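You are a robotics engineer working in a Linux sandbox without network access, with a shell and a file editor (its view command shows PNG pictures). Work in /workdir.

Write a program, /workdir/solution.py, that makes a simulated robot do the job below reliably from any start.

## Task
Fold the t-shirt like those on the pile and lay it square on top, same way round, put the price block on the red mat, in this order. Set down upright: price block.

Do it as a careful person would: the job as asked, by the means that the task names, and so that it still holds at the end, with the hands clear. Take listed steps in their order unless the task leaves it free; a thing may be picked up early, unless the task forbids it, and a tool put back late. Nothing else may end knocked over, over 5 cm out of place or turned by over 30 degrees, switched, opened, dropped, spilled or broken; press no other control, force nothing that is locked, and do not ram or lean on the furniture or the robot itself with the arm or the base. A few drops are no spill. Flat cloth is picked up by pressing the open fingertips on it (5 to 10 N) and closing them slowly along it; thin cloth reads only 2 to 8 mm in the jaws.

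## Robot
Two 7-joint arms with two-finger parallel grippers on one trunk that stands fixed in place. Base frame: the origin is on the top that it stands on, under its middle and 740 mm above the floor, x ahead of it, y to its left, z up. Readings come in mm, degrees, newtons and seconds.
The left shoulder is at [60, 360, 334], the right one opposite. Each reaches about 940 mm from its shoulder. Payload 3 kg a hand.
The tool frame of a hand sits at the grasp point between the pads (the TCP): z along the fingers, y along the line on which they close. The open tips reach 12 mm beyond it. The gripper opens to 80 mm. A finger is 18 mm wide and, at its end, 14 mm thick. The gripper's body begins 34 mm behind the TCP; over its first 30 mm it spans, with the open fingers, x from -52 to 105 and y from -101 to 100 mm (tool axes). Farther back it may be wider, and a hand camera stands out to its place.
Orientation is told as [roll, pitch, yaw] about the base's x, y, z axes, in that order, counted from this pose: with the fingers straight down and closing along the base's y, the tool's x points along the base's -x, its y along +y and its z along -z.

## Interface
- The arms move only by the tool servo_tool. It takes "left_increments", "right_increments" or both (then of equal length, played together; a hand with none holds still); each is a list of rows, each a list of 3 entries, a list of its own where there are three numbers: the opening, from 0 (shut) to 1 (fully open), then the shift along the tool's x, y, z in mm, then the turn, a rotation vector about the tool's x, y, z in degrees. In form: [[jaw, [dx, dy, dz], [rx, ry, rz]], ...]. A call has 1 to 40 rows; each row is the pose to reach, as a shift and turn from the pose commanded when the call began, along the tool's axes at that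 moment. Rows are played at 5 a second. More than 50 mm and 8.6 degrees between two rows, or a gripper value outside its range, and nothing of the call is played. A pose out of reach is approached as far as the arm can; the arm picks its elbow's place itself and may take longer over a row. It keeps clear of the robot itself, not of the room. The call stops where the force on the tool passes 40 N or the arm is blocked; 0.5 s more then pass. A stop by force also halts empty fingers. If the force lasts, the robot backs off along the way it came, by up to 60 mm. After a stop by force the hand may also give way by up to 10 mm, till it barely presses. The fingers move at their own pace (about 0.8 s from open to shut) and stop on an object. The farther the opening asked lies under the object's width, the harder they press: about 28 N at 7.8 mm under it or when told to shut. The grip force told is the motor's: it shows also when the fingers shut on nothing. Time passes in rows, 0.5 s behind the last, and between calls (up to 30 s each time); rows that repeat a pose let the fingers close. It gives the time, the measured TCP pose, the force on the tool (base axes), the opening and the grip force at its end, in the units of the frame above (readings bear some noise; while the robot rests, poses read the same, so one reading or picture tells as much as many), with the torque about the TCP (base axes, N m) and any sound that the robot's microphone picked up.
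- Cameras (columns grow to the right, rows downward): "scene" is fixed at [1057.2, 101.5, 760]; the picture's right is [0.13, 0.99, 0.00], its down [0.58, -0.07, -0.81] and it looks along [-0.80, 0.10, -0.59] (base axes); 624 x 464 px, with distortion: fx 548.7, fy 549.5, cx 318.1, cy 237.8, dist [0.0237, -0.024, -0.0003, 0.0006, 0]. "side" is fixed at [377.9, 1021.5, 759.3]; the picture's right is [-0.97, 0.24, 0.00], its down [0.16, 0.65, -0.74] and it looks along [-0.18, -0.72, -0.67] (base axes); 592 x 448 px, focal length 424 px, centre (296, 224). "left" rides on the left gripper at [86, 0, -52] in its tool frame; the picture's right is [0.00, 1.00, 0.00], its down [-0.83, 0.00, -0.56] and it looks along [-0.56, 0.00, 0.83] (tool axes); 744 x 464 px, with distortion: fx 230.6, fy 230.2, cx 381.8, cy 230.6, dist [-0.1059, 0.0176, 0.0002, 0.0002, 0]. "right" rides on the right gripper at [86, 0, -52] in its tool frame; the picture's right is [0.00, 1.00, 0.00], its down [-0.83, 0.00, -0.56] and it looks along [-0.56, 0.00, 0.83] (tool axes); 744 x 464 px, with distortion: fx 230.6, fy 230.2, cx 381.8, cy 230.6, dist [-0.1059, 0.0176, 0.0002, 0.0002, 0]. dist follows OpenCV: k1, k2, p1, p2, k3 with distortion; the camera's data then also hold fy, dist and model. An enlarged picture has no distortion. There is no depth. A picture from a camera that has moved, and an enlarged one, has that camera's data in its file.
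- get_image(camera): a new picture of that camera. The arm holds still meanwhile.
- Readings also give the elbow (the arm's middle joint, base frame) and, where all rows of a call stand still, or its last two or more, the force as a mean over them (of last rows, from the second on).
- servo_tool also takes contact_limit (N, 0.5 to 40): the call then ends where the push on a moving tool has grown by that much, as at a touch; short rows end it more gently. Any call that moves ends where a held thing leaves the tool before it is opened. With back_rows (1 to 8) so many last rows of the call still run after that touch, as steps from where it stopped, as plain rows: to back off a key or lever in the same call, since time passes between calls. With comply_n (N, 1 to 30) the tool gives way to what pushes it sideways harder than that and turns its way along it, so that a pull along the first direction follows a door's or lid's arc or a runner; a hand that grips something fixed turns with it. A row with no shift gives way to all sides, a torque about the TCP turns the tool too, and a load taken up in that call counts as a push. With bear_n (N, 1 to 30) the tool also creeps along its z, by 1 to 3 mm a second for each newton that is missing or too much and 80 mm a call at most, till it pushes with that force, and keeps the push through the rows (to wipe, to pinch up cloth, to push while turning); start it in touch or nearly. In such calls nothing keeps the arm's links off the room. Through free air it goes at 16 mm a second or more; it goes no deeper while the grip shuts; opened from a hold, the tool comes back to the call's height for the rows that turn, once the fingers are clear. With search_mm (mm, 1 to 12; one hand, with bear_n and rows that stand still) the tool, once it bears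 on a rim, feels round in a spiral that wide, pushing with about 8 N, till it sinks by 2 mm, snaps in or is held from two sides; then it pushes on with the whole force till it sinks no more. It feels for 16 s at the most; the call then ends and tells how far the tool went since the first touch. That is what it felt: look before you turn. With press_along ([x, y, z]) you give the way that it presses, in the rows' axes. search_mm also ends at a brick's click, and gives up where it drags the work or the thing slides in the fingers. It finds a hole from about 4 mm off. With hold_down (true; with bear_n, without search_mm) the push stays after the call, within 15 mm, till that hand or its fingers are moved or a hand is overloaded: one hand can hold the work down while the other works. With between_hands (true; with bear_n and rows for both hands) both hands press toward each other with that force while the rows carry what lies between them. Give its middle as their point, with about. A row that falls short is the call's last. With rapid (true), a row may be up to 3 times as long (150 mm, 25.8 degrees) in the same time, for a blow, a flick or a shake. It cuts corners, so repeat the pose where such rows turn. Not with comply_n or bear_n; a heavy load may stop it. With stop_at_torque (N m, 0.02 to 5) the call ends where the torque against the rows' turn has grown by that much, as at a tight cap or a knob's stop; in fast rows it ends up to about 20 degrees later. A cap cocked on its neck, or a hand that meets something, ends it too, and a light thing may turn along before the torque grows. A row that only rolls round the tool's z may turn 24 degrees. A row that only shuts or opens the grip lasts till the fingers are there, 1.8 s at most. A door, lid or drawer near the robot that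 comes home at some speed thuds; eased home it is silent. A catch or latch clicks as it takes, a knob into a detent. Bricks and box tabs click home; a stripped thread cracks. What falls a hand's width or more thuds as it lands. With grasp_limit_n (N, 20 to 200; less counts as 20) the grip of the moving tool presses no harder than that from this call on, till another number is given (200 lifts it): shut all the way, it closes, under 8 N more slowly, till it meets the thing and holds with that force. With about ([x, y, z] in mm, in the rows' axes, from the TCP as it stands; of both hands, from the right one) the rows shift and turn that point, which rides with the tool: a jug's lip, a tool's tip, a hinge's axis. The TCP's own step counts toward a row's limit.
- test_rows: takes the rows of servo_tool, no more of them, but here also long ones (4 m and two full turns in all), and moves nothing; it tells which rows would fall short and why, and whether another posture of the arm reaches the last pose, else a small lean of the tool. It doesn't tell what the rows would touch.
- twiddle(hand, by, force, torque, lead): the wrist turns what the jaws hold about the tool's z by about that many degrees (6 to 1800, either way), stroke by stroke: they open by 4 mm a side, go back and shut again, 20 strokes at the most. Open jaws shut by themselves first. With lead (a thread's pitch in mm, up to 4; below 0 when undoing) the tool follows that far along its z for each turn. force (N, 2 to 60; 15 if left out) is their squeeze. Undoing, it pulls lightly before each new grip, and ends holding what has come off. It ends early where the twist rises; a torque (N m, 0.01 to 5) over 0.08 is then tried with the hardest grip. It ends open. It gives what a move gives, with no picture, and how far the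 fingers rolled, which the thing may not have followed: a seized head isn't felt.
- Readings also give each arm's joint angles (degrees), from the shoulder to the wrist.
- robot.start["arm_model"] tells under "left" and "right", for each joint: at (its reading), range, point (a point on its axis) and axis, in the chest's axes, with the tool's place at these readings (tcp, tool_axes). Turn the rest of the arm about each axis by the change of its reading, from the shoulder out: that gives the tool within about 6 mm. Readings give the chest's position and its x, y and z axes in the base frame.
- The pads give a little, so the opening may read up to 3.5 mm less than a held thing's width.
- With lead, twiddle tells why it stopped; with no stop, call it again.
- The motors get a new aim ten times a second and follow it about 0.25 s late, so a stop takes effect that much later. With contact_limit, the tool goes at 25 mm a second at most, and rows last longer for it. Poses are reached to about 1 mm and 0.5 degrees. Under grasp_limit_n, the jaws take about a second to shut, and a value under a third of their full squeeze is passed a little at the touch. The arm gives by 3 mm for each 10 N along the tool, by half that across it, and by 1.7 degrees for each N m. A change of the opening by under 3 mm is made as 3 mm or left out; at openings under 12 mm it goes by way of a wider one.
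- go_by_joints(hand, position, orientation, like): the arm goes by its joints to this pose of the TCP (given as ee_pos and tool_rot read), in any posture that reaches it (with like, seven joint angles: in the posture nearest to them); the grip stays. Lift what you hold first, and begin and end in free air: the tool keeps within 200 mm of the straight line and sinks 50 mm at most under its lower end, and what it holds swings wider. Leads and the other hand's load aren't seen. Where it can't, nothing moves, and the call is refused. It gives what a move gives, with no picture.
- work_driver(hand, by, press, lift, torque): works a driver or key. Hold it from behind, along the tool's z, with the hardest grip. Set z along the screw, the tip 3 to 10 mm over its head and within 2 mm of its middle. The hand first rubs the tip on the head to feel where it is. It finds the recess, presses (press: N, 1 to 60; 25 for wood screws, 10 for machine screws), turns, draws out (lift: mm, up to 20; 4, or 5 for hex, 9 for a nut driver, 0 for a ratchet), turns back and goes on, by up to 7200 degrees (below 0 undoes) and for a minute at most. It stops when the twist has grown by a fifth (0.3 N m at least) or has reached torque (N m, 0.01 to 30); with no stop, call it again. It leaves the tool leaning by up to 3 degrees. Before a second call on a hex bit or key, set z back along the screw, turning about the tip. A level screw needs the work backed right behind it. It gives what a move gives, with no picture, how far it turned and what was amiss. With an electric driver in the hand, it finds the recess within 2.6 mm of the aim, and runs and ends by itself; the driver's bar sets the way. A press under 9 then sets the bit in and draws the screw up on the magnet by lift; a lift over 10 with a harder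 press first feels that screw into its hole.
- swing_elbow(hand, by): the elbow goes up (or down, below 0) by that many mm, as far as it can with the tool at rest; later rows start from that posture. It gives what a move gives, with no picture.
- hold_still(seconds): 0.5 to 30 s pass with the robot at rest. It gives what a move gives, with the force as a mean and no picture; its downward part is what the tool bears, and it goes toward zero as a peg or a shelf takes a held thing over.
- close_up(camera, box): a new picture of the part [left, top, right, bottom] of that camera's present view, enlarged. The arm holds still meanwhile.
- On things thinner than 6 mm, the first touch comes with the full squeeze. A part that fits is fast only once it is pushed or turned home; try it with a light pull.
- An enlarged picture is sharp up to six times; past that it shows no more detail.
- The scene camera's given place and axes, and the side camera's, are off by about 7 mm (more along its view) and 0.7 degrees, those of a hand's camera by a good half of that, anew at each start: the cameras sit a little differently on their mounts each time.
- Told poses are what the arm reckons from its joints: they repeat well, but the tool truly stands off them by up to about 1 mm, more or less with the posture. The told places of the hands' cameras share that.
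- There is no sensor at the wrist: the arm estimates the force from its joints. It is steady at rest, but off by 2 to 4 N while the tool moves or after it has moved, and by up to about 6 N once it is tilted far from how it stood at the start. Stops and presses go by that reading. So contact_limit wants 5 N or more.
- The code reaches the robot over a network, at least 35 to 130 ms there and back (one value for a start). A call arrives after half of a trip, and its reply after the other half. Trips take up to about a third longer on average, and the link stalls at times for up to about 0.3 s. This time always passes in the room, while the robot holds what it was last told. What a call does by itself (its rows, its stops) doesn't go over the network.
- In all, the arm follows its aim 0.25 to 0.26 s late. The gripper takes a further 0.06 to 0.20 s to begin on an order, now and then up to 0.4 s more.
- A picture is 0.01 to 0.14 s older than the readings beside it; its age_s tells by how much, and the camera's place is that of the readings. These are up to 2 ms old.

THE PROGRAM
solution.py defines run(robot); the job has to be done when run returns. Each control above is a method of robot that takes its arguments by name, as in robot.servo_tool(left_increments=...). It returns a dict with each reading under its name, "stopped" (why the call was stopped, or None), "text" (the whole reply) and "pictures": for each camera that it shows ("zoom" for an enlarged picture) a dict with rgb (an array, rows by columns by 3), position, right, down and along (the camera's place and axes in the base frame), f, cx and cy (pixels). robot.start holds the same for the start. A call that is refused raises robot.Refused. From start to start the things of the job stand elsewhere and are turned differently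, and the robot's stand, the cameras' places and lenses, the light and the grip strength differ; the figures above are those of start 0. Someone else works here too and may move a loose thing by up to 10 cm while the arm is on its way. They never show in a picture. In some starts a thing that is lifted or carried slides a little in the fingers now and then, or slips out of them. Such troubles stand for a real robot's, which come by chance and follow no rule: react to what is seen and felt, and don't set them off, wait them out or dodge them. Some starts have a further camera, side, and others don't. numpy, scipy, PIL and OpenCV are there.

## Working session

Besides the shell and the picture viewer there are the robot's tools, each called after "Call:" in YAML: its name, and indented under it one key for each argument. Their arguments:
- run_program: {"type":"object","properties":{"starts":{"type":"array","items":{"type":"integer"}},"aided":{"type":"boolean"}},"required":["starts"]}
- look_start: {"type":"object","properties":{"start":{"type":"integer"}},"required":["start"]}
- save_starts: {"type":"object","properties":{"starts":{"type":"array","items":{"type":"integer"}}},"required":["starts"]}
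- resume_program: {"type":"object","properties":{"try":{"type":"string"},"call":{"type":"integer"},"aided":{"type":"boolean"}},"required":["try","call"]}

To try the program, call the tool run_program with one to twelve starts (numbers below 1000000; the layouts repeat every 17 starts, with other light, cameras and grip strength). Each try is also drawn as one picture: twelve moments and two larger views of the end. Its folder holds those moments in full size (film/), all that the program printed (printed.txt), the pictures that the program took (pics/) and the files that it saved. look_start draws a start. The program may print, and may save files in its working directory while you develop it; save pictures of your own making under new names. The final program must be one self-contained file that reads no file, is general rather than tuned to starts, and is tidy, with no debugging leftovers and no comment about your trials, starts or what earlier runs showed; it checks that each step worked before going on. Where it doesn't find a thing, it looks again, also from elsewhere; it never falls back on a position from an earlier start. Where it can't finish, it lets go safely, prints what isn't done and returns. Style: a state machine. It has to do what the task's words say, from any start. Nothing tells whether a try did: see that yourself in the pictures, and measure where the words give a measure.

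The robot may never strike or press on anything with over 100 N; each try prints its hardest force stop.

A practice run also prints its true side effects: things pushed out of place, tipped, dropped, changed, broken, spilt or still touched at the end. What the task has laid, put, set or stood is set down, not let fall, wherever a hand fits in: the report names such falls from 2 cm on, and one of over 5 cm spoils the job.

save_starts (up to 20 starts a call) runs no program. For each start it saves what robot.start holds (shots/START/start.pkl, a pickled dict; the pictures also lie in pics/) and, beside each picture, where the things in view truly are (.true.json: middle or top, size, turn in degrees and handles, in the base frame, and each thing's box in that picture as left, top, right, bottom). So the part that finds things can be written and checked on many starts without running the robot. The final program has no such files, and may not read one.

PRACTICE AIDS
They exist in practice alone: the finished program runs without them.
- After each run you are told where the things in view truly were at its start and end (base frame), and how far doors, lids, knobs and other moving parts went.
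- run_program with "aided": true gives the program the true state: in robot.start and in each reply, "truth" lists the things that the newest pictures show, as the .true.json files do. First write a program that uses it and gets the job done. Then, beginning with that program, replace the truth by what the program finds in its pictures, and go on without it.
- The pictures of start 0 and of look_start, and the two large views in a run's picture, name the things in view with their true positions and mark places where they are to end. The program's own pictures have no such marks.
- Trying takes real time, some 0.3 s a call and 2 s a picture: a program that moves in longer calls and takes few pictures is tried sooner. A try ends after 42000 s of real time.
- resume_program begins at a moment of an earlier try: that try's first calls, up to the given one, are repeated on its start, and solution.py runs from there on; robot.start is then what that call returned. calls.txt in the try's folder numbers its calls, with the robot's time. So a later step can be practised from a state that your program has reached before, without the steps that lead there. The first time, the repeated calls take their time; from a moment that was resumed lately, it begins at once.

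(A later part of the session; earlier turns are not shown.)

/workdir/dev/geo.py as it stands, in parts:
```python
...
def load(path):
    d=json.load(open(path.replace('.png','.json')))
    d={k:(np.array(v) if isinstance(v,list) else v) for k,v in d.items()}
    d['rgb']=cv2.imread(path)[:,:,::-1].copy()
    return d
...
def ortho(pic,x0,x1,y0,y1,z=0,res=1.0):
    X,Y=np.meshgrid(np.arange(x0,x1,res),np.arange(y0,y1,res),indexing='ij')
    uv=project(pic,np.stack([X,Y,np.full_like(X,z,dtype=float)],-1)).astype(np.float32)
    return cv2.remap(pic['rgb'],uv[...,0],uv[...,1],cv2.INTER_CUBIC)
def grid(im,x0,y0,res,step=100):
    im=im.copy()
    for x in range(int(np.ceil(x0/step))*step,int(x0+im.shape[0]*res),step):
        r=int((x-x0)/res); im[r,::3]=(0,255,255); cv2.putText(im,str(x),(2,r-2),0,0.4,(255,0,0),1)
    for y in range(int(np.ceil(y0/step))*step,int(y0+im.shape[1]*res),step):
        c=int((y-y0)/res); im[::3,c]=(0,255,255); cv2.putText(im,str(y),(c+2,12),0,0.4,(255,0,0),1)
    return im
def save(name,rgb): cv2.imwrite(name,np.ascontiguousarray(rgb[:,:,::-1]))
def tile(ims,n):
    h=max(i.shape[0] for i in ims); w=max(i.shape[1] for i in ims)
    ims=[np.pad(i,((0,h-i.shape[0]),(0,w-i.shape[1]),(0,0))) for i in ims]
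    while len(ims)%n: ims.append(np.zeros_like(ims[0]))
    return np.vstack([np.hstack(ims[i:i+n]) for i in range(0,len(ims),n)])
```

```bash
cd /workdir/dev; python3 - <<'E'
import glob
from geo import *
ims=[]
for s,ns,c in (('234',('135','187','189','191'),(216,554)),('229',('159','203','205','207'),(214,545))):
    for n in ns:
        p=load('/workdir/runs/083_start%s/pics/%s_left.png'%(s,n))
        z=62 if n in('135',) else 42 if n=='159' else 76
        im=ortho(p,c[0]-160,c[0]+160,c[1]-140,c[1]+140,z,0.8)
        im=grid(im,c[0]-160,c[1]-140,0.8,50)
        cv2.putText(im,s+' '+n+' z%d'%z,(4,390),0,0.5,(255,0,255),1)
        ims.append(im)
save('/tmp/t.png',tile(ims,4))
E
```

```text
(no output)
```

View /tmp/t.png

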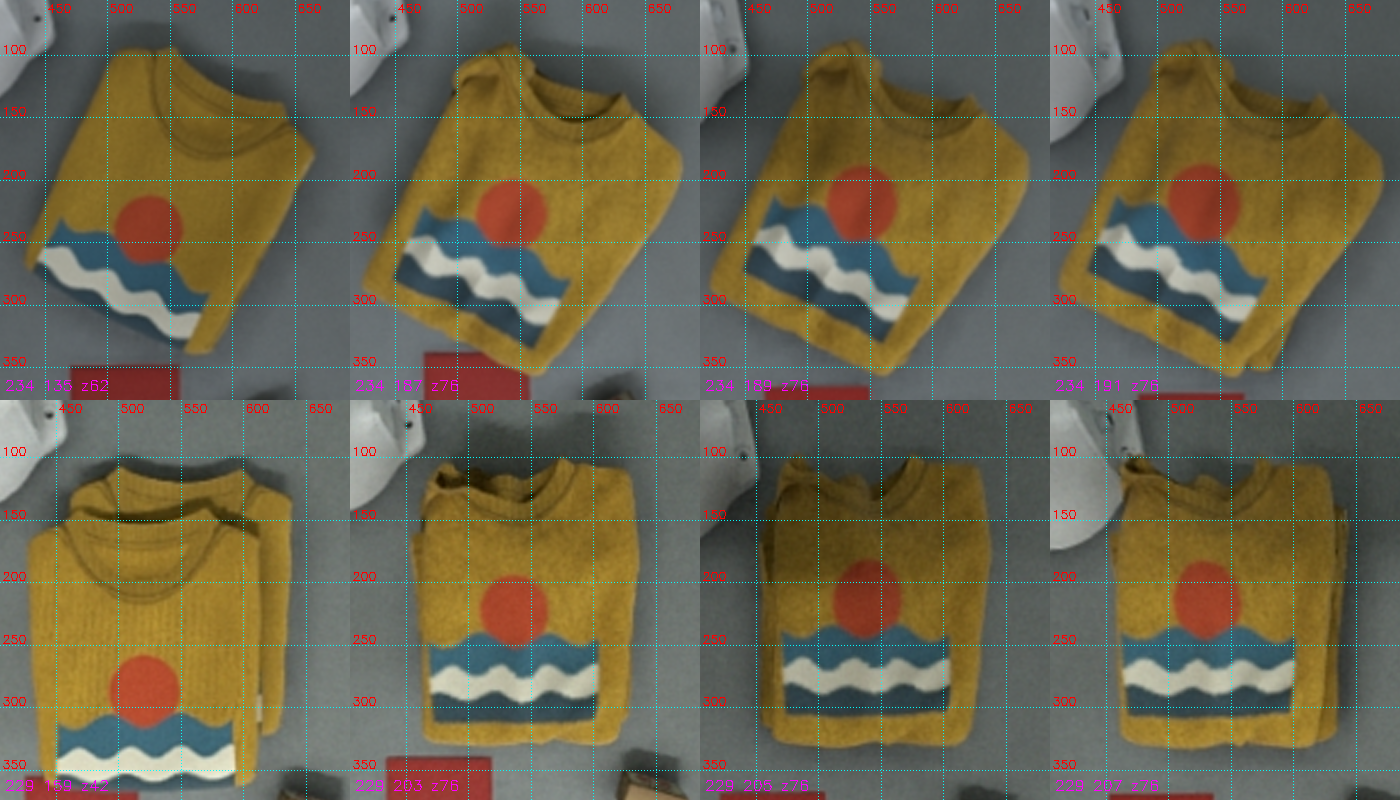

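```bash
cd /workdir; sed -n 1,41p solution.py; sed -n 870,1030p solution.py
```

```text
"""Fold a crumpled t-shirt, lay it on the pile, then put the price block on the red mat.

The job is a state machine (class Job). Without setbacks it goes through these states:

  survey                                        find the table's edge, the mat and the pile
  lift_heap, take_tip, spread_hem, lay_flat     hang the shirt up, hold it out, and lay it flat, print down
  measure_shirt, fold_left_side, fold_right_side, fold_in_half, check_packet
  clear_front, slide_tray_out, fetch_tray       borrow the pile's stiff top shirt as a tray
  load_tray, return_tray, push_tray_home        carry the folded shirt to the pile on it
  smooth_shirt, square_shirt                    check that it lies flush with the pile, or draw it there
  put_block

A pile that stands in the middle of the table is pushed aside for the folding and then pushed back.
Lengths are in mm and angles in degrees, in the robot's base frame, unless said otherwise.
"""
import collections
import contextlib
import itertools

import cv2
import numpy as np
from scipy import ndimage
from scipy.spatial.transform import Rotation

HANDS = ("left", "right")
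SIDE = {"left": 1, "right": -1}
OTHER = {"left": "right", "right": "left"}
UP = np.array([0.0, 0.0, 1.0])
POINTING_DOWN = np.diag([-1.0, 1.0, -1.0])
FINGERTIP = 12.0

SHIRT_WIDTH, SHIRT_LENGTH = 315.0, 425.0
FOLDED_WIDTH, FOLDED_LENGTH = 189.0, 229.0
WORKSPACE_SIDES = (-730.0, 1200.0)
WIDEST_TABLE = 930.0
BLOCK_SIZE = (56.0, 28.0, 36.0)
MAT_SIZE = (100.0, 70.0, 3.0)

FOLD, STACK, PLACE = "fold the t-shirt", "lay it square on the pile", "put the price block on the red mat"


        self.is_hem = min(widths) > SHIRT_WIDTH - 40 and max(widths) < SHIRT_WIDTH + 18
        self.is_shoulder = 200 < widths[0] <= SHIRT_WIDTH - 40


class Layout:
    """A shirt that lies lengthwise with its hem toward the robot, measured from the middle of the hem."""

    def __init__(self, shirt):
        self.shirt = shirt
        points = shirt.grid.xy[shirt.mask]
        self.hem, self.along = np.array([points[:, 0].min(), shirt.centre[1]]), np.array([1.0, 0.0])
        self.across = leftward(self.along)
        stations = np.arange(45.0, 215.0, 6.0)
        for _ in range(3):
            middle = [(self.reach(1, a) - self.reach(-1, a)) / 2 for a in stations]
            slope, offset = np.polyfit(stations, middle, 1)
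            self.hem = self.hem + offset * self.across
            self.along = unit(self.along + slope * self.across)
            self.across = leftward(self.along)
            inner = np.abs((points - self.hem) @ self.across) < 60
            self.hem = self.hem + np.percentile((points[inner] - self.hem) @ self.along, 0.5) * self.along
        self.widths = np.array([self.reach(1, a) + self.reach(-1, a) for a in stations])
        self.length = ((points - self.hem) @ self.along).max()

    def point(self, along, across=0.0):
        return self.hem + along * self.along + across * self.across

    def reach(self, side, along):
        """How far the cloth reaches from the middle line to one side."""
        steps = np.arange(0.0, 280.0, 1.0)
        covered = self.shirt.covers(self.point(along) + side * steps[:, None] * self.across)
        return steps[covered].max(initial=0.0)


class Packet(Box):
    """A folded shirt seen from above: `along` runs from the collar to the fold."""

    def __init__(self, shirt):
        super().__init__(shirt.outline, Box.narrowest(shirt.outline, 0.0, 20.0).angle)
        self.fullness = shirt.area / (self.length * self.width)
        self.sides = np.percentile(self.local(shirt.grid.xy[shirt.mask])[:, 1], [2, 98])
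        self.sun = None if shirt.sun is None else self.local(shirt.sun.centre)
        self.sun_to_fold = None if shirt.sun is None else self.length / 2 - self.sun[0]

    def is_neat(self, slack):
        """Whether it is square, of the right size and has its print in the middle, give or take `slack`."""
        if self.sun is None or self.fullness < 0.75 - slack / 300:
            return False
        misses = (abs(self.width - 173) - 19, self.length - 250, abs(self.sun_to_fold - 97) - 24,
                  abs(self.sun[1] - self.sides.mean()) - 26)
        return max(misses) < slack


# ---------------------------------------------------------------------------- carrying a pressed shirt

class Slab:
    """A pressed shirt of the pile that lies at height `base`, and the poses of a hand that holds it by its fold.

    `along` runs from the collar to the fold. The lower finger reaches `depth` under the fold and tips the
    shirt up about its collar end; `slope` is that of the fingers.
    """

    LENGTH, THICKNESS = 216.0, 21.0
    SQUEEZED = 13.5  # what it reads in the jaws
    SUN = 32.0  # from the middle to the sun of its print

    def __init__(self, centre, angle, base):
        self.centre, self.angle, self.base = np.array(centre, float), wrap(angle), base
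        self.along = direction(angle)
        self.across = leftward(self.along)

    point, local = Box.point, Box.local

    def is_in_the_middle(self):
        """Whether it lies where the t-shirt is spread out."""
        return abs(self.centre[1]) < 360

    def shoved_to(self, goal):
        """The side toward which it is pushed (as a turn from `along`), and its poses on a curve to the goal."""
        side, path = 90 * round(heading(self.local(goal.centre)) / 90), [self]
        while len(path) < 50:
            now = path[-1]
            ahead, gap = direction(now.angle + side), goal.centre - now.centre
            left = gap @ ahead
            if left < 7:
                break
            bend = (6 * (gap @ leftward(ahead)) / left - 2 * np.radians(wrap(goal.angle - now.angle))) / left
            bend = np.clip(bend, -1 / 160, 1 / 160) * (left > 60)
            path.append(Slab(now.centre + 14 * ahead, now.angle + np.degrees(14 * bend), self.base))
        return side, path

    def way(self, side, tipped, slope, opening, depth, forward=0.0, lift=0.0, **more):
        """The waypoint at which the lower finger bears the fold, with the shirt tipped up by an angle."""
        axes = jaws_along_x(side, 90 - slope, 0, self.angle)
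        x, z = self.LENGTH * direction(tipped)
        fold = at(self.point(x - self.LENGTH / 2 + forward), self.base + z + lift)
        upward = axes[:, 1] * np.sign(axes[2, 1])
        return Way(fold + (depth - FINGERTIP) * axes[:, 2] + opening / 2 * upward, axes, **more)

    def hook(self, side, depth):
        """On the pile: steep, open fingers go under the fold and tip the shirt till shutting them does the rest."""
        slope, tipped, first = 45, 15, 24
        return [self.way(side, 0, slope, 80, first, 68, 90, jaw=1.0), self.way(side, 0, slope, 80, first, 58, -6),
                self.way(side, 0, slope, 80, first, 0, -6, step=12),
                self.way(side, tipped / 4, (slope + tipped) / 2, 80, (first + depth) / 2, step=8),
                self.way(side, tipped, tipped, self.THICKNESS, depth, step=8)]

    def scoop(self, side, depth):
        """At the table's edge: the upper fingertip follows the round of the fold, in under what lies on it."""
        def way(reach, z, slope, **more):
            axes = jaws_along_x(side, 90 - slope, 0, self.angle)
            upper_tip = at(self.point(self.LENGTH / 2 - reach), self.base + z)
            return tip_at(upper_tip - 15 * axes[:, 1] * np.sign(axes[2, 1]), axes, **more)
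        return [way(-38, 100, 45, jaw=30 / 80), way(-34, 1, 45), way(-10, 1, 45, step=8), Way(),
                way(-7, 8.5, 45, step=4), way(2.5, 19, 45, step=4), way(7, 22, 28, step=4), way(13, 23, 13, step=4),
                way(depth, 23, 3, step=5), self.way(side, 4, 4, self.THICKNESS, depth, step=6)]

    def release(self, side, depth):
        """The collar end is set down, then the fingers open, let the fold down and come away clear of it."""
        slope, tipped, opening, last, lift = (42, 16, 66, 20, -5) if self.base else (25, 10, 80, 18, -8)
        return [self.way(side, tipped, tipped, self.THICKNESS, depth, 0, 25, step=12),
                self.way(side, tipped, tipped, self.THICKNESS, depth, step=8),
                Way(jaw=0.5 * opening / 80), Way(jaw=0.8 * opening / 80), Way(jaw=opening / 80, rows=2),
                self.way(side, tipped / 4, (slope + tipped) / 2, opening, (depth + last) / 2, step=6),
                self.way(side, 0, slope, opening, last, 0, lift, step=5), Way(),
                self.way(side, 0, slope, opening, last, 60, lift, step=10),
                self.way(side, 0, slope, opening, last, 70, 110)]
# ---------------------------------------------------------------------------- the job

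class Job:
    """The state machine. Each state is a method that does one step, checks it and names the next state."""

    PINCH_FORCE = 7.0
    CREASE = {"left": 97.5, "right": 87.5}  # from the shirt's middle line to where each side is turned over
    SLID_OUT = 42.0  # how far the tray stands out from the pile when it is taken
    OVERHANG = 48.0  # how far it stands out over the table's front edge
    NUDGE = 8.0  # how far it is pushed back from there before it is gripped
    JUT = 6.0  # how far the folded shirt is laid out over its fold, so that a finger can lift it
    MOST_REPEATS, MOST_RESTARTS, MOST_TRIES = 5, 8, 40

    def __init__(self, robot):
        self.body = Body(robot)
        self.grey, self.misalignment = {}, {}  # of each camera
        self.edge = None  # x of the table's front edge
        self.pile = self.home = None  # the pile's top shirt as it lies on the pile, and as it lay at first
        self.tray = self.aside = None  # that shirt while it is borrowed, and the y at which it may wait
        self.mat = self.block_place = None
        self.shirt_place = np.array([280.0, 0.0])  # where to look first
        self.layout = self.packet = None  # the t-shirt lying flat, and folded
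        self.holder = self.dropped = None  # the hand that it hangs from, and where that hand let go
        self.span = 0.0  # between the hands that hold it out
        self.swaps = 0  # changes of hand that are due before it is spread
        self.regrips = self.layings = 0
        self.tries, self.repeats = collections.Counter(), 0  # of each state, and of this one in a row
        self.undone = [FOLD, STACK, PLACE]

    # ------------------------------------------------------------------------ looking

    def picture(self, camera):
        """A new picture, with what is known of the camera's colour cast and its seat on the mount."""
        picture = Picture(self.body.call("get_image", camera=camera)["pictures"][camera], self.grey.get(camera))
```

```bash
cd /workdir; sed -n 1400,1925p solution.py | cut -c1-160 | head -380
```

```text
        self.carry(plan.part(1))
        self.holder, self.shirt_place, self.layings = None, np.array([300.0, 0.0]), 0
        return self.lay_flat

    def lay_flat(self):
        """Lifts the shirt by its hem corners and draws it over the front edge, toward the robot."""
        shirt = self.see_shirt()
        near = NearEdge(shirt)
        corners = near.corners
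        if near.is_shoulder and self.regrips < 2 and not self.layings:
            return self.take_sleeves(shirt, corners)
        if not near.is_hem:
            raise Setback("the hem does not lie free")
        across = unit(corners[0] - corners[1])
        inward, yaw = -leftward(across), heading(across) - 90
        slants = (0, 0), (0, 12), (20, 15), (35, 22), (35, 30)
        edge, options, costs = self.edge, {}, {}
        for (hand, side), corner in zip(SIDE.items(), corners):
            spot, y, end = corner - 22 * side * across + 22 * inward, 134 * side, edge - 338
            options[hand], costs[hand] = [], []
            for (twist, swing), last in itertools.product(slants, (15, 25, 35)):
                axes = jaws_along_x(side, 0, side * swing, yaw + side * twist)
                hover = at(spot, 2) - (FINGERTIP + 8 + 0.2 * swing) * axes[:, 2]
                options[hand].append([
                    Way(hover + 43 * UP, axes), Way(hover),
                    Way([max(spot[0] + 60, edge - 140), (y + spot[1]) / 2, 170]),
                    Way([edge - 80, y, 330], jaws_along_x(side)), Way([edge - 30, y, 470]), Way([edge + 60, y, 450]),
                    Way([edge + 60, y, 250]), Way([edge + 10, y, 80]),
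                    Way([edge - 100, y, 45], jaws_along_x(side, last), step=35),
                    Way([end, y, 22 + 0.4 * last], step=30), Way(jaw=0.4, rows=3),
                    Way([end + 10, y, 62], jaws_along_x(side, 40)), Way([end + 140, y, 130])])
                costs[hand].append(0.7 * swing + 0.1 * twist + 0.2 * last)
        plan = self.body.plan(options, costs)
        self.pinch(plan)
        self.carry(plan.part(2, 6))
        self.carry(plan.part(6))
        self.shirt_place, self.layings = np.array([edge - 130, 0.0]), self.layings + 1
        return self.measure_shirt

    # ------------------------------------------------------------------------ states: folding

    def measure_shirt(self):
        """Checks that the shirt lies flat, print down, sleeves out, and with its shoulders over the front edge."""
        shirt = self.see_shirt()
        layout = Layout(shirt)
        if shirt.sun is not None:
            raise Setback("the shirt lies with its print up")
        sleeves = [max(layout.reach(side, along) for along in range(270, 380, 10)) for side in (1, -1)]
        if min(sleeves) < 176:
            raise Setback("a sleeve is turned in")
        if layout.widths.min() < SHIRT_WIDTH - 40 or not 330 < self.edge - layout.hem[0] < layout.length - 8:
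            if self.layings > 1:
                raise Setback("the shirt does not lie flat")
            return self.lay_flat
        self.layout = layout
        return self.fold_left_side

    def fold_left_side(self):
        self.fold_side("left")
        return self.fold_right_side

    def fold_right_side(self):
        self.fold_side("right")
        return self.fold_in_half

    def sleeve_spot(self, side):
        """Where to pinch a sleeve: how far from the hem, and how far from the middle line."""
        layout = self.layout
        stations = np.arange(280.0, min(335.0, self.edge - 40 - layout.hem[0]), 4.0)
        reach = ndimage.minimum_filter1d([layout.reach(side, along) for along in stations], 5)
        best = np.argmax(reach - 0.15 * np.abs(stations - 315))
        return stations[best], reach[best] - 16 - 5 * self.repeats

    def fold_side(self, own):
        """Two hands, one at the hem and one at the sleeve, turn a side over toward the middle."""
        layout, side, retry = self.layout, SIDE[own], self.repeats % 3
        hidden_in_wrinkles = max(SHIRT_WIDTH - layout.widths.mean(), 4)
        crease = self.CREASE[own] - hidden_in_wrinkles / 3
        near = max(22.0, 105 - layout.hem[0]) + 10 * retry
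        spots = {OTHER[own]: (near, layout.reach(side, near) - 14 - 3 * retry), own: self.sleeve_spot(side)}
        options, costs = {}, {}
        for hand, (along, out) in spots.items():
            radius, options[hand], costs[hand] = out - crease, [], []
            for yaw, pitch, lean in itertools.product((0, 180), (0, -12, 12, -22, 22), (20, 0)):
                axes, spot = tool(heading(layout.along) + yaw, pitch), layout.point(along, side * out)
                ways = [Way(at(spot, 70), axes), Way(at(spot, 22))]
                for angle in range(30, 181, 30):
                    x, z = direction(angle)
                    leaning = turn(at(layout.along, 0), side * lean * max(-x, 0)) @ axes
                    height = 6 + 0.85 * radius * z + (8 + lean / 3) * (angle > 140)
                    ways.append(tip_at(at(layout.point(along, side * (crease + radius * x)), height), leaning, step=20))
                end = ways[-1].position - at(15 * side * layout.across, 0)
                ways += [Way(jaw=0.4, rows=3), Way(end + 10 * UP, step=12), Way(end + at(10 * layout.along, 50), axes),
                         Way(end + at(90 * layout.along, 90))]
                options[hand].append(ways)
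                costs[hand].append(0.3 * abs(pitch) - 0.5 * lean)
        plan = self.body.plan(options, costs)
        self.pinch(plan)
        self.carry(plan.part(2))

    def fold_in_half(self):
        """Takes the shoulders where they overhang the front edge and folds them back onto the hem."""
        strip = Layout(self.see_shirt(8.0))
        if max(strip.reach(side, along) for side in (1, -1) for along in range(0, 400, 10)) > FOLDED_WIDTH / 2 + 16:
            raise Setback("a side of the shirt is not turned in")
        edge, yaw = self.edge, heading(strip.along)
        crease, options, costs = edge + 12, {}, {}
        for hand, side in SIDE.items():
            out = side * np.clip(strip.reach(side, edge - 5 - strip.hem[0]) - 7 - 8 * self.repeats, 48, 68)
            gripped = (edge - strip.point(0, out)[0]) / strip.along[0]
            radius = np.clip(gripped - 200, 185, 198)
            start = strip.point(gripped, out)
            shift = out * strip.across[0]
            options[hand], costs[hand] = [], []
            for last, swing in itertools.product((-25, -12, 0, 12), (0, 8, 16)):
                def way(x, z, tilt, **more):
                    axes = jaws_along_x(side, tilt, -side * swing, yaw)
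                    return tip_at(at(start + (x - edge) * strip.along, z), axes, **more)
                ways = [way(edge + 45, 30, 62), way(edge + 2, 4, 62, step=15), way(edge + 40, 32, 50, step=20)]
                ways.insert(0, Way(ways[0].position + [10, 50 * side, 60], ways[0].axes, 1.0))
                arc = ((28, 35, 1.0), (55, 30, 0.96), (80, 25, 0.92),
                       (105, min(15, last + 25), 0.88), (130, min(10, last + 25), 0.86))
                for angle, tilt, share in arc:
                    x, z = share * radius * direction(angle)
                    ways.append(way(crease + shift + x, 10 + z, tilt, step=30))
                end_x = crease + shift - (radius - 32)
                ways += [way(end_x + 18, 75, last, step=25), way(end_x, 32, last, step=15), Way(jaw=0.5, rows=3),
                         way(end_x - 22, 42, last, step=10), way(end_x - 22, 100, last), way(end_x + 50, 160, last)]
                options[hand].append(ways)
                costs[hand].append(0.3 * (last + 25) + 0.6 * swing)
        plan = self.body.plan(options, costs)
        self.body.begin(plan)
        self.body.move(plan.part(0, 3))
        self.shut(HANDS)
        self.carry(plan.part(3, 7))
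        self.carry(plan.part(7, 11))
        self.carry(plan.part(11))
        self.shirt_place = np.array([edge - 80, strip.point(400)[1]])
        return self.check_packet

    def check_packet(self):
        """Measures the folded shirt; one that is not neat is opened and folded anew."""
        packet = self.packet = Packet(self.see_shirt(12.0))
        if not packet.is_neat(min(3 * self.tries[self.start_over], 6) + 6 * (self.tray is not None)):
            raise Setback("the shirt is not folded neatly")
        self.undone = [STACK, PLACE]
        if self.tray is None:
            return self.clear_front
        return self.load_tray if self.tray.is_in_the_middle() else self.fetch_tray

    # ------------------------------------------------------------------------ states: onto the pile

    def clear_front(self):
        """Sets the price block aside if it stands where the hands or the cloth have to pass."""
        self.pile = self.see_slab(self.pile.centre, self.pile.base)
        block = self.see_block()
        spot = self.spot_behind_tray(block) if self.home.is_in_the_middle() else self.spot_beside_pile(block)
        if spot is None:
            return self.slide_tray_out
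        self.move_block(block, spot, 0.0)
        return self.clear_front

    def spot_beside_pile(self, block):
        """The nearest place that leaves the hand room to reach under the pile's top shirt."""
        def in_the_way(xy, margin):
            along, across = self.pile.local(xy)
            return along < 390 and abs(across) < 80 + margin

        if not in_the_way(block.centre, 0):
            return None
        shifts = sorted(range(-300, 301, 10), key=abs)
        spots = [np.array([self.edge - 50, block.centre[1] + shift]) for shift in shifts]
        spots = [spot for spot in spots if not in_the_way(spot, 20) and np.linalg.norm(spot - self.mat.centre) > 100]
        reach = self.table_reach(spots[0][1] + 55)
        return min(spots, key=lambda spot: spot[1] + 55 > reach)

    def spot_behind_tray(self, block):
        """With the pile in the middle, tray and block wait at the table's left end while the t-shirt is folded."""
        self.aside = self.aside or max(self.table_reach(560.0) - 100, 370.0)
        spot = np.array([self.edge + self.OVERHANG - Slab.LENGTH - 52, self.aside + 40])
        return spot if np.linalg.norm(block.centre - spot) > 20 else None

    def slide_tray_out(self):
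        """Pushes the pile's top shirt forward from behind, so that a finger can get under its fold."""
        pile = self.pile
        tray = self.see_slab(pile.centre, pile.base)
        short = self.SLID_OUT - pile.local(tray.centre)[0]
        if short < 8:
            return self.fetch_tray
        options, costs = [], []
        for offset, swing, tilt, side in itertools.product((0, 25, 50, 70), (0, 12, 24), (0, -10, 10), (-1, 1)):
            axes = jaws_along_x(side, tilt, -swing, tray.angle)
            contact = tray.point(-Slab.LENGTH / 2 - 4, offset)
            push = (tray.centre - contact) / (Slab.LENGTH / 2 + 4)

            def way(forward, z, **more):
                return tip_at(at(contact - 14 * tray.along + forward * push, tray.base + z), axes, **more)
            options.append([way(-16, 68), way(-16, 9, step=20), way(short, 9, step=8),
                            way(short - 8, 9), way(short - 8, 78)])
            costs.append(0.2 * (offset + swing + abs(tilt)))
        plan = self.body.plan({"left": options}, {"left": costs})
        self.body.begin(plan)
        self.body.move({"left": [Way(jaw=0, rows=3)]})
        self.body.move(plan.ways)
        return self.slide_tray_out

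    def ferry(self, source, target, height):
        """Carries the tray between the pile and the table's front edge, by its fold and with no cloth in the grip."""
        if source.base:
            take, depth = source.hook, 28
        else:
            source = Slab(source.point(-self.NUDGE), source.angle, 0)
            take, depth = source.scoop, min(31, source.point(Slab.LENGTH / 2)[0] - self.edge - 5)
        if depth < 25:
            raise Setback("the tray does not overhang the front edge")
        options = []
        for side in (1, -1):
            ways = take(side, depth)
            for slab, out, step in ((source, False, 12), (source, True, 22), (target, True, 22), (target, False, 22)):
                over = Slab([max(slab.centre[0], 295), slab.centre[1]], slab.angle / 2, 0) if out else slab
                ways.append(over.way(side, 0, 4, Slab.THICKNESS, depth, 0, height - over.base, step=step))
            options.append(ways + target.release(side, depth))
        plan, held = self.body.plan({"left": options}), len(take(1, depth))
        self.body.begin(plan)
        self.body.move(plan.part(0, held))
        try:
            self.shut(["left"])
            if not -3 < self.body.gap("left") - Slab.SQUEEZED < (3 if self.repeats < 3 else 9):
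                raise Missed("the fingers do not hold the tray alone")
        except Missed:
            back = plan.ways["left"][held - 2::-1]
            self.body.move({"left": [Way(jaw=back[-1].jaw, rows=4)] + back})
            raise
        self.carry(plan.part(held, held + 1))
        self.carry(plan.part(held + 1, held + 4))
        self.carry(plan.part(held + 4, held + 6))
        self.body.move(plan.part(held + 6))

    def fetch_tray(self):
        """Lays the pile's top shirt at the front edge: beside the folded one, or well aside while there is none."""
        last = self.tray or self.pile
        tray = self.see_slab(last.centre, last.base)
        if self.tray is None and self.pile.local(tray.centre)[0] < self.SLID_OUT - 12:
            return self.slide_tray_out
        y = self.aside if self.packet is None else self.packet.centre[1] + 235
        desk = Slab([self.edge + self.OVERHANG - Slab.LENGTH / 2, y], 0, 0)
        self.ferry(tray, desk, 150)
        self.tray = desk
        if self.packet is not None:
            return self.check_packet
        return self.lift_heap if self.holder is None else self.take_tip

    def load_tray(self):
        """Lifts the folded shirt by both ends of its fold and lays it on the tray, collar first."""
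        packet = self.packet
        tray = self.tray = self.see_slab(self.tray.centre, 0)
        options, costs = {}, {}
        for hand, side in SIDE.items():
            across = packet.sides.mean() + 70 * side
            end = (self.edge + 2 - packet.point(0, across)[0]) / packet.along[0]
            gripped = packet.length / 2 - end
            hanging = max(packet.length, packet.sun_to_fold + 120) - gripped
            if gripped < 8:
                raise Setback("the fold does not overhang the front edge")
            grip, goal = packet.point(end, across), tray.point(Slab.LENGTH / 2 + self.JUT - gripped, 70 * side)
            options[hand], costs[hand] = [], []
            for first, tilt, second, last in itertools.product((0, 12), (15, 30, 45), (0, 15, 30), (35, 45)):
                def way(xy, z, tilt, yaw, swing, **more):
                    return tip_at(at(xy, z), jaws_along_x(side, tilt, -side * swing, yaw), **more)

                def taking(forward, z, tilt, **more):
                    return way(grip + forward * packet.along, z, tilt, packet.angle, first, **more)

                def laying(forward, z, tilt, **more):
                    return way(goal + forward * tray.along, Slab.THICKNESS + z, tilt, tray.angle, second, **more)
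                ready = taking(43, 34, 62)
                options[hand].append([
                    Way(ready.position + [10, 50 * side, 60], ready.axes, 1.0),
                    ready, taking(0, 8, 62, step=15), taking(-5, 50, 45, step=20),
                    taking(-50, 150, 20, step=25), taking(-110, hanging + 70, 5, step=25),
                    laying(-hanging - 25, hanging + 48, tilt, step=30),
                    laying(-hanging - 19, hanging + 14, tilt, step=15),
                    laying(21 - hanging, hanging - 18, max(tilt, 20), step=15),
                    laying(-0.53 * hanging, 0.63 * hanging, max(tilt, 30), step=20),
                    laying(-40, 60, last, step=20), laying(0, 19, last, step=15),
                    laying(0, 28, last, jaw=0.35, rows=3), laying(gripped + 22, 28, last, step=12),
                    laying(gripped + 30, 130, 30)])
                costs[hand].append(0.5 * first + 0.3 * (tilt + second + 45 - last))
        plan = self.body.plan(options, costs)
        self.body.begin(plan)
        self.body.move(plan.part(0, 3))
        self.shut(HANDS)
        self.carry(plan.part(3, 7))
        self.carry(plan.part(7, 12))
        self.carry(plan.part(12))
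        self.see_sun(tray.centre, Slab.THICKNESS + 20)
        return self.shove_pile_home if self.home.is_in_the_middle() else self.return_tray

    def shirt_offset(self, slab):
        """How far the folded shirt that lies on a pressed one is from being flush with its fold and its sides."""
        packet = self.packet
        sun = slab.local(self.see_sun(slab.centre, slab.base + Slab.THICKNESS + 20).centre)
        return sun + [min(packet.sun_to_fold, 114) - Slab.LENGTH / 2, packet.sides.mean() - packet.sun[1]]

    def return_tray(self):
        """Takes the tray back to the pile, with the folded shirt on it."""
        self.ferry(self.tray, Slab(self.pile.point(self.SLID_OUT - 10), self.pile.angle, self.pile.base), 160)
        self.tray = None
        return self.push_tray_home

    def push_tray_home(self):
        """Pushes the tray back till it is flush with the shirts under it; the fingers rise, to ease it off them."""
        pile, options, costs = self.pile, [], []
        for yaw, lean in itertools.product((0, 180), (30, 40, 20)):
            axes = tool(pile.angle + yaw, lean * np.cos(np.radians(yaw)))

            def way(forward, z, **more):
                return tip_at(at(pile.point(Slab.LENGTH / 2 + forward), pile.base + z), axes, **more)
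            options.append([way(110, 80, jaw=1.0), way(110, 8), way(36, 8, step=8), way(4, 13, step=8),
                            way(4, 9), way(35, 11), way(50, 100)])
            costs.append(0.4 * abs(lean - 30))
        plan = self.body.plan({"left": options}, {"left": costs})
        self.body.begin(plan)
        self.body.move(plan.ways)
        return self.smooth_shirt if self.holder is None else self.take_tip

    def smooth_shirt(self):
        """Pats down the middle of the fold, which the finger that held the tray has lifted."""
        pile, options, costs = self.pile, [], []
        for yaw, lean, swing in itertools.product((0, 180), (35, 45, 25), (0, -10, 10, -20, 20)):
            axes = turn(at(pile.along, 0), swing) @ tool(pile.angle + yaw, lean * np.cos(np.radians(yaw)))

            def way(along, z, **more):
                return tip_at(at(pile.point(along), pile.base + Slab.THICKNESS + z), axes, **more)
            ways = [way(140, 100, jaw=0.25), way(26, 95)]
            for along, forward, z in ((26, 14, 26), (56, 18, 22), (94, 7, 14)):
                ways += [way(along, 62), way(along + forward, z, step=14), Way(rows=2), way(along + forward, 66)]
            options.append(ways + [way(104, 90)])
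            costs.append(0.4 * abs(lean - 35) + abs(swing))
        with contextlib.suppress(NoRoom):
            plan = self.body.plan({"left": options}, {"left": costs})
            self.body.begin(plan)
            self.body.move(plan.ways)
        return self.square_shirt

    def square_shirt(self):
        """Checks that the folded shirt's edges lie over those of the pile; if not, draws it there by its fold."""
        pile, top = self.pile, 3 * Slab.THICKNESS
        offset = self.shirt_offset(pile)
        if offset[0] > -14 and abs(offset[1]) < 12 or offset[0] > 10 or self.repeats > 4:
            stray = self.find_shirt(self.look_down(self.within_view(pile.centre)), 8.0)
            if stray is None and -20 < offset[0] < 30 and abs(offset[1]) < 20:
                self.undone.remove(STACK)
            return self.put_block
        opening, forward = ((26, 0), (40, 4), (52, 8), (40, -8), (64, 0))[self.repeats if offset[0] < -25 else 0]
        fold = pile.point(Slab.LENGTH / 2 + offset[0] - 8 + forward, offset[1])
        goal = pile.point(Slab.LENGTH / 2 - 3 + forward)
        options, costs = [], []
        for side, swing, tilt in itertools.product((1, -1), (0, -10, 10, -20, 20, -30), (0, 8)):
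            axes = jaws_along_x(side, tilt, swing, pile.angle)

            def way(xy, z, **more):
                return tip_at(at(xy, top + z), axes, **more)
            hover = way(fold, 8).position - 12 * axes[:, 2]
            options.append([Way(hover + 55 * UP, axes), Way(hover), way(goal, 10 + 0.1 * abs(swing), step=6),
                            Way(jaw=0.3, rows=3), way(goal, 80, step=20)])
            costs.append(1.6 * abs(swing) + 1.5 * tilt)
        plan = self.body.plan({"left": options}, {"left": costs})
        self.pinch(plan, opening / 80, 7)
        self.carry(plan.part(2))
        return self.square_shirt

    # ------------------------------------------------------------------------ states: a pile in the middle of the table

    def see_rest_of_pile(self):
        """Finds the pile while its top shirt is borrowed."""
        rest = self.see_slab(self.pile.centre, Slab.THICKNESS)
        self.pile = Slab(rest.centre, rest.angle, self.home.base)

    def shove(self, goal):
```

Call:
run_program:
  starts: [235,236,237,238,239,240]

```text
start 235: the program ran to its end; ended at 925 s after 393 calls; force stops 0; side effects: none; picture: runs/084_start235/film.png
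truly, at the start (base frame, mm): yellow t-shirt middle [238.0, -13.0, 26.0], its own corners (two of the hem, then the upper outer ends) [[220.0, -6.0, 1.0], [254.0, -64.0, 1.0], [275.0, -100.0, 5.0], [172.0, 61.0, 1.0]], the middle of its top edge [238.0, -128.0, 1.0], 24% lying open; price block middle [355.0, 674.0, 18.0], turned -122.0 degrees; red mat top [347.0, 565.0, 3.0], turned 90.0 degrees; folded yellow t-shirt middle [149.0, 591.0, 52.0], turned 75.0 degrees; folded yellow t-shirt middle [148.0, 603.0, 31.0], turned 76.0 degrees; folded yellow t-shirt middle [142.0, 597.0, 10.0], turned 73.0 degrees
truly, at the end (base frame, mm): yellow t-shirt middle [171.0, 588.0, 77.0], its own corners (two of the hem, then the upper outer ends) [[102.0, 559.0, 71.0], [107.0, 670.0, 72.0], [103.0, 578.0, 86.0], [109.0, 536.0, 82.0]], the middle of its top edge [76.0, 620.0, 64.0], 26% lying open; price block middle [349.0, 564.0, 21.0], turned 179.0 degrees; red mat top [347.0, 565.0, 3.0], turned 90.0 degrees; folded yellow t-shirt middle [149.0, 594.0, 52.0], turned 76.0 degrees; folded yellow t-shirt middle [148.0, 603.0, 31.0], turned 76.0 degrees; folded yellow t-shirt middle [141.0, 597.0, 10.0], turned 73.0 degrees
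Setback in check_packet: the shirt is not folded neatly
Setback in lay_flat: the hem does not lie free
The job is done.

start 236: the program ran to its end; ended at 436 s after 187 calls; force stops 0; side effects: none; picture: runs/084_start236/film.png
truly, at the start (base frame, mm): yellow t-shirt middle [237.0, -55.0, 26.0], its own corners (two of the hem, then the upper outer ends) [[223.0, -42.0, 1.0], [231.0, -108.0, 1.0], [237.0, -150.0, 5.0], [206.0, 38.0, 1.0]], the middle of its top edge [191.0, -161.0, 1.0], 24% lying open; price block middle [384.0, 644.0, 18.0], turned -89.0 degrees; red mat top [347.0, 565.0, 3.0], turned 90.0 degrees; folded yellow t-shirt middle [145.0, 572.0, 52.0], turned 61.0 degrees; folded yellow t-shirt middle [148.0, 576.0, 31.0], turned 62.0 degrees; folded yellow t-shirt middle [140.0, 573.0, 10.0], turned 60.0 degrees
truly, at the end (base frame, mm): yellow t-shirt middle [147.0, 568.0, 76.0], its own corners (two of the hem, then the upper outer ends) [[60.0, 576.0, 73.0], [85.0, 623.0, 76.0], [104.0, 617.0, 77.0], [82.0, 575.0, 74.0]], the middle of its top edge [55.0, 618.0, 64.0], 27% lying open; price block middle [345.0, 566.0, 21.0], turned -148.0 degrees; red mat top [347.0, 565.0, 3.0], turned 90.0 degrees; folded yellow t-shirt middle [143.0, 572.0, 52.0], turned 63.0 degrees; folded yellow t-shirt middle [147.0, 577.0, 31.0], turned 62.0 degrees; folded yellow t-shirt middle [139.0, 574.0, 10.0], turned 60.0 degrees
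Setback in put_block: the price block is no longer where it was seen
Setback in put_block: the price block is no longer where it was seen
The job is done.

start 237: the program ran to its end; ended at 453 s after 197 calls; force stops 0; side effects: none; picture: runs/084_start237/film.png
truly, at the start (base frame, mm): yellow t-shirt middle [290.0, -196.0, 26.0], its own corners (two of the hem, then the upper outer ends) [[274.0, -185.0, 1.0], [293.0, -249.0, 1.0], [306.0, -289.0, 5.0], [244.0, -108.0, 1.0]], the middle of its top edge [262.0, -307.0, 1.0], 24% lying open; price block middle [334.0, 724.0, 18.0], turned 92.0 degrees; red mat top [397.0, 465.0, 3.0], turned 90.0 degrees; folded yellow t-shirt middle [178.0, 540.0, 52.0], turned 78.0 degrees; folded yellow t-shirt middle [177.0, 554.0, 31.0], turned 79.0 degrees; folded yellow t-shirt middle [170.0, 547.0, 10.0], turned 77.0 degrees
truly, at the end (base frame, mm): yellow t-shirt middle [190.0, 538.0, 77.0], its own corners (two of the hem, then the upper outer ends) [[126.0, 532.0, 67.0], [136.0, 589.0, 73.0], [133.0, 579.0, 67.0], [127.0, 508.0, 77.0]], the middle of its top edge [93.0, 546.0, 64.0], 26% lying open; price block middle [395.0, 467.0, 21.0], turned 1.0 degrees; red mat top [397.0, 465.0, 3.0], turned 90.0 degrees; folded yellow t-shirt middle [175.0, 542.0, 52.0], turned 80.0 degrees; folded yellow t-shirt middle [175.0, 554.0, 31.0], turned 80.0 degrees; folded yellow t-shirt middle [170.0, 547.0, 10.0], turned 77.0 degrees
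Setback in put_block: stopped in row 13 (left hand): the force on the tool changed by as much as was asked; the commanded pose now lies on the row's line, as far along as the tool got
The job is done.

start 238: the program ran to its end; ended at 775 s after 356 calls; force stops 0; side effects: none; picture: runs/084_start238/film.png
truly, at the start (base frame, mm): yellow t-shirt middle [233.0, -87.0, 26.0], its own corners (two of the hem, then the upper outer ends) [[215.0, -82.0, 1.0], [254.0, -136.0, 1.0], [279.0, -170.0, 5.0], [161.0, -20.0, 1.0]], the middle of its top edge [244.0, -201.0, 1.0], 24% lying open; price block middle [302.0, 683.0, 18.0], turned -17.0 degrees; red mat top [347.0, 515.0, 3.0], turned 90.0 degrees; folded yellow t-shirt middle [92.0, 570.0, 52.0], turned 102.0 degrees; folded yellow t-shirt middle [86.0, 571.0, 31.0], turned 104.0 degrees; folded yellow t-shirt middle [81.0, 563.0, 10.0], turned 101.0 degrees
truly, at the end (base frame, mm): yellow t-shirt middle [101.0, 573.0, 78.0], its own corners (two of the hem, then the upper outer ends) [[59.0, 553.0, 65.0], [39.0, 609.0, 69.0], [24.0, 571.0, 63.0], [54.0, 522.0, 64.0]], the middle of its top edge [-2.0, 531.0, 64.0], 27% lying open; price block middle [347.0, 515.0, 21.0], turned -18.0 degrees; red mat top [347.0, 515.0, 3.0], turned 90.0 degrees; folded yellow t-shirt middle [93.0, 572.0, 52.0], turned 103.0 degrees; folded yellow t-shirt middle [84.0, 571.0, 31.0], turned 104.0 degrees; folded yellow t-shirt middle [80.0, 563.0, 10.0], turned 101.0 degrees
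Setback in measure_shirt: a sleeve is turned in
Setback in lay_flat: the hem does not lie free
Setback in load_tray: the fold does not overhang the front edge
Setback in load_tray: the fold does not overhang the front edge
The job is done.

start 239: the program ran to its end; ended at 497 s after 210 calls; force stops 0; side effects: none; picture: runs/084_start239/film.png
truly, at the start (base frame, mm): yellow t-shirt middle [241.0, 34.0, 26.0], its own corners (two of the hem, then the upper outer ends) [[223.0, 40.0, 1.0], [257.0, -17.0, 1.0], [280.0, -53.0, 5.0], [174.0, 107.0, 1.0]], the middle of its top edge [242.0, -81.0, 1.0], 24% lying open; price block middle [311.0, 762.0, 18.0], turned -114.0 degrees; red mat top [347.0, 565.0, 3.0], turned 90.0 degrees; folded yellow t-shirt middle [192.0, 558.0, 52.0], turned 96.0 degrees; folded yellow t-shirt middle [185.0, 559.0, 31.0], turned 97.0 degrees; folded yellow t-shirt middle [180.0, 554.0, 10.0], turned 94.0 degrees
truly, at the end (base frame, mm): yellow t-shirt middle [202.0, 559.0, 76.0], its own corners (two of the hem, then the upper outer ends) [[144.0, 506.0, 67.0], [130.0, 592.0, 74.0], [132.0, 529.0, 75.0], [152.0, 566.0, 66.0]], the middle of its top edge [93.0, 536.0, 64.0], 28% lying open; price block middle [345.0, 566.0, 21.0], turned -162.0 degrees; red mat top [347.0, 565.0, 3.0], turned 90.0 degrees; folded yellow t-shirt middle [191.0, 559.0, 52.0], turned 98.0 degrees; folded yellow t-shirt middle [184.0, 559.0, 31.0], turned 97.0 degrees; folded yellow t-shirt middle [180.0, 554.0, 10.0], turned 94.0 degrees
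Setback in put_block: the fingers shut on nothing
Setback in put_block: the price block is no longer where it was seen
Setback in put_block: stopped in row 6 (left hand): the force on the tool changed by as much as was asked; the commanded pose now lies on the row's line, as far along as the tool got
The job is done.

start 240: the program ran to its end; ended at 427 s after 171 calls; force stops 0; side effects: none; picture: runs/084_start240/film.png
truly, at the start (base frame, mm): yellow t-shirt middle [146.0, 8.0, 26.0], its own corners (two of the hem, then the upper outer ends) [[132.0, 21.0, 1.0], [140.0, -46.0, 1.0], [146.0, -87.0, 5.0], [115.0, 102.0, 1.0]], the middle of its top edge [100.0, -98.0, 1.0], 24% lying open; price block middle [277.0, 688.0, 18.0], turned -33.0 degrees; red mat top [347.0, 565.0, 3.0], turned 90.0 degrees; folded yellow t-shirt middle [64.0, 597.0, 52.0], turned 91.0 degrees; folded yellow t-shirt middle [58.0, 603.0, 31.0], turned 92.0 degrees
truly, at the end (base frame, mm): yellow t-shirt middle [68.0, 595.0, 75.0], its own corners (two of the hem, then the upper outer ends) [[-2.0, 556.0, 72.0], [-11.0, 602.0, 69.0], [-3.0, 588.0, 75.0], [18.0, 562.0, 79.0]], the middle of its top edge [-33.0, 585.0, 71.0], 27% lying open; price block middle [349.0, 564.0, 21.0], turned -5.0 degrees; red mat top [347.0, 565.0, 3.0], turned 90.0 degrees; folded yellow t-shirt middle [64.0, 600.0, 52.0], turned 92.0 degrees; folded yellow t-shirt middle [57.0, 603.0, 31.0], turned 92.0 degrees; folded yellow t-shirt middle [54.0, 599.0, 10.0], turned 89.0 degrees
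The job is done.
```

```bash
cd /workdir/dev; python3 ends2.py 084
```

```text
235 along -108..118 across -88..104 box 234 x 190 turn -4 full 0.83
236 along -119..115 across -108..93 box 231 x 198 turn 8 full 0.85
237 along -122..116 across -89..89 box 237 x 178 turn 4 full 0.89
238 along -126..112 across -85..97 box 234 x 180 turn -4 full 0.79
239 along -121..117 across -93..106 box 243 x 197 turn -3 full 0.84
240 along -129..114 across -109..96 box 236 x 202 turn 9 full 0.86
```

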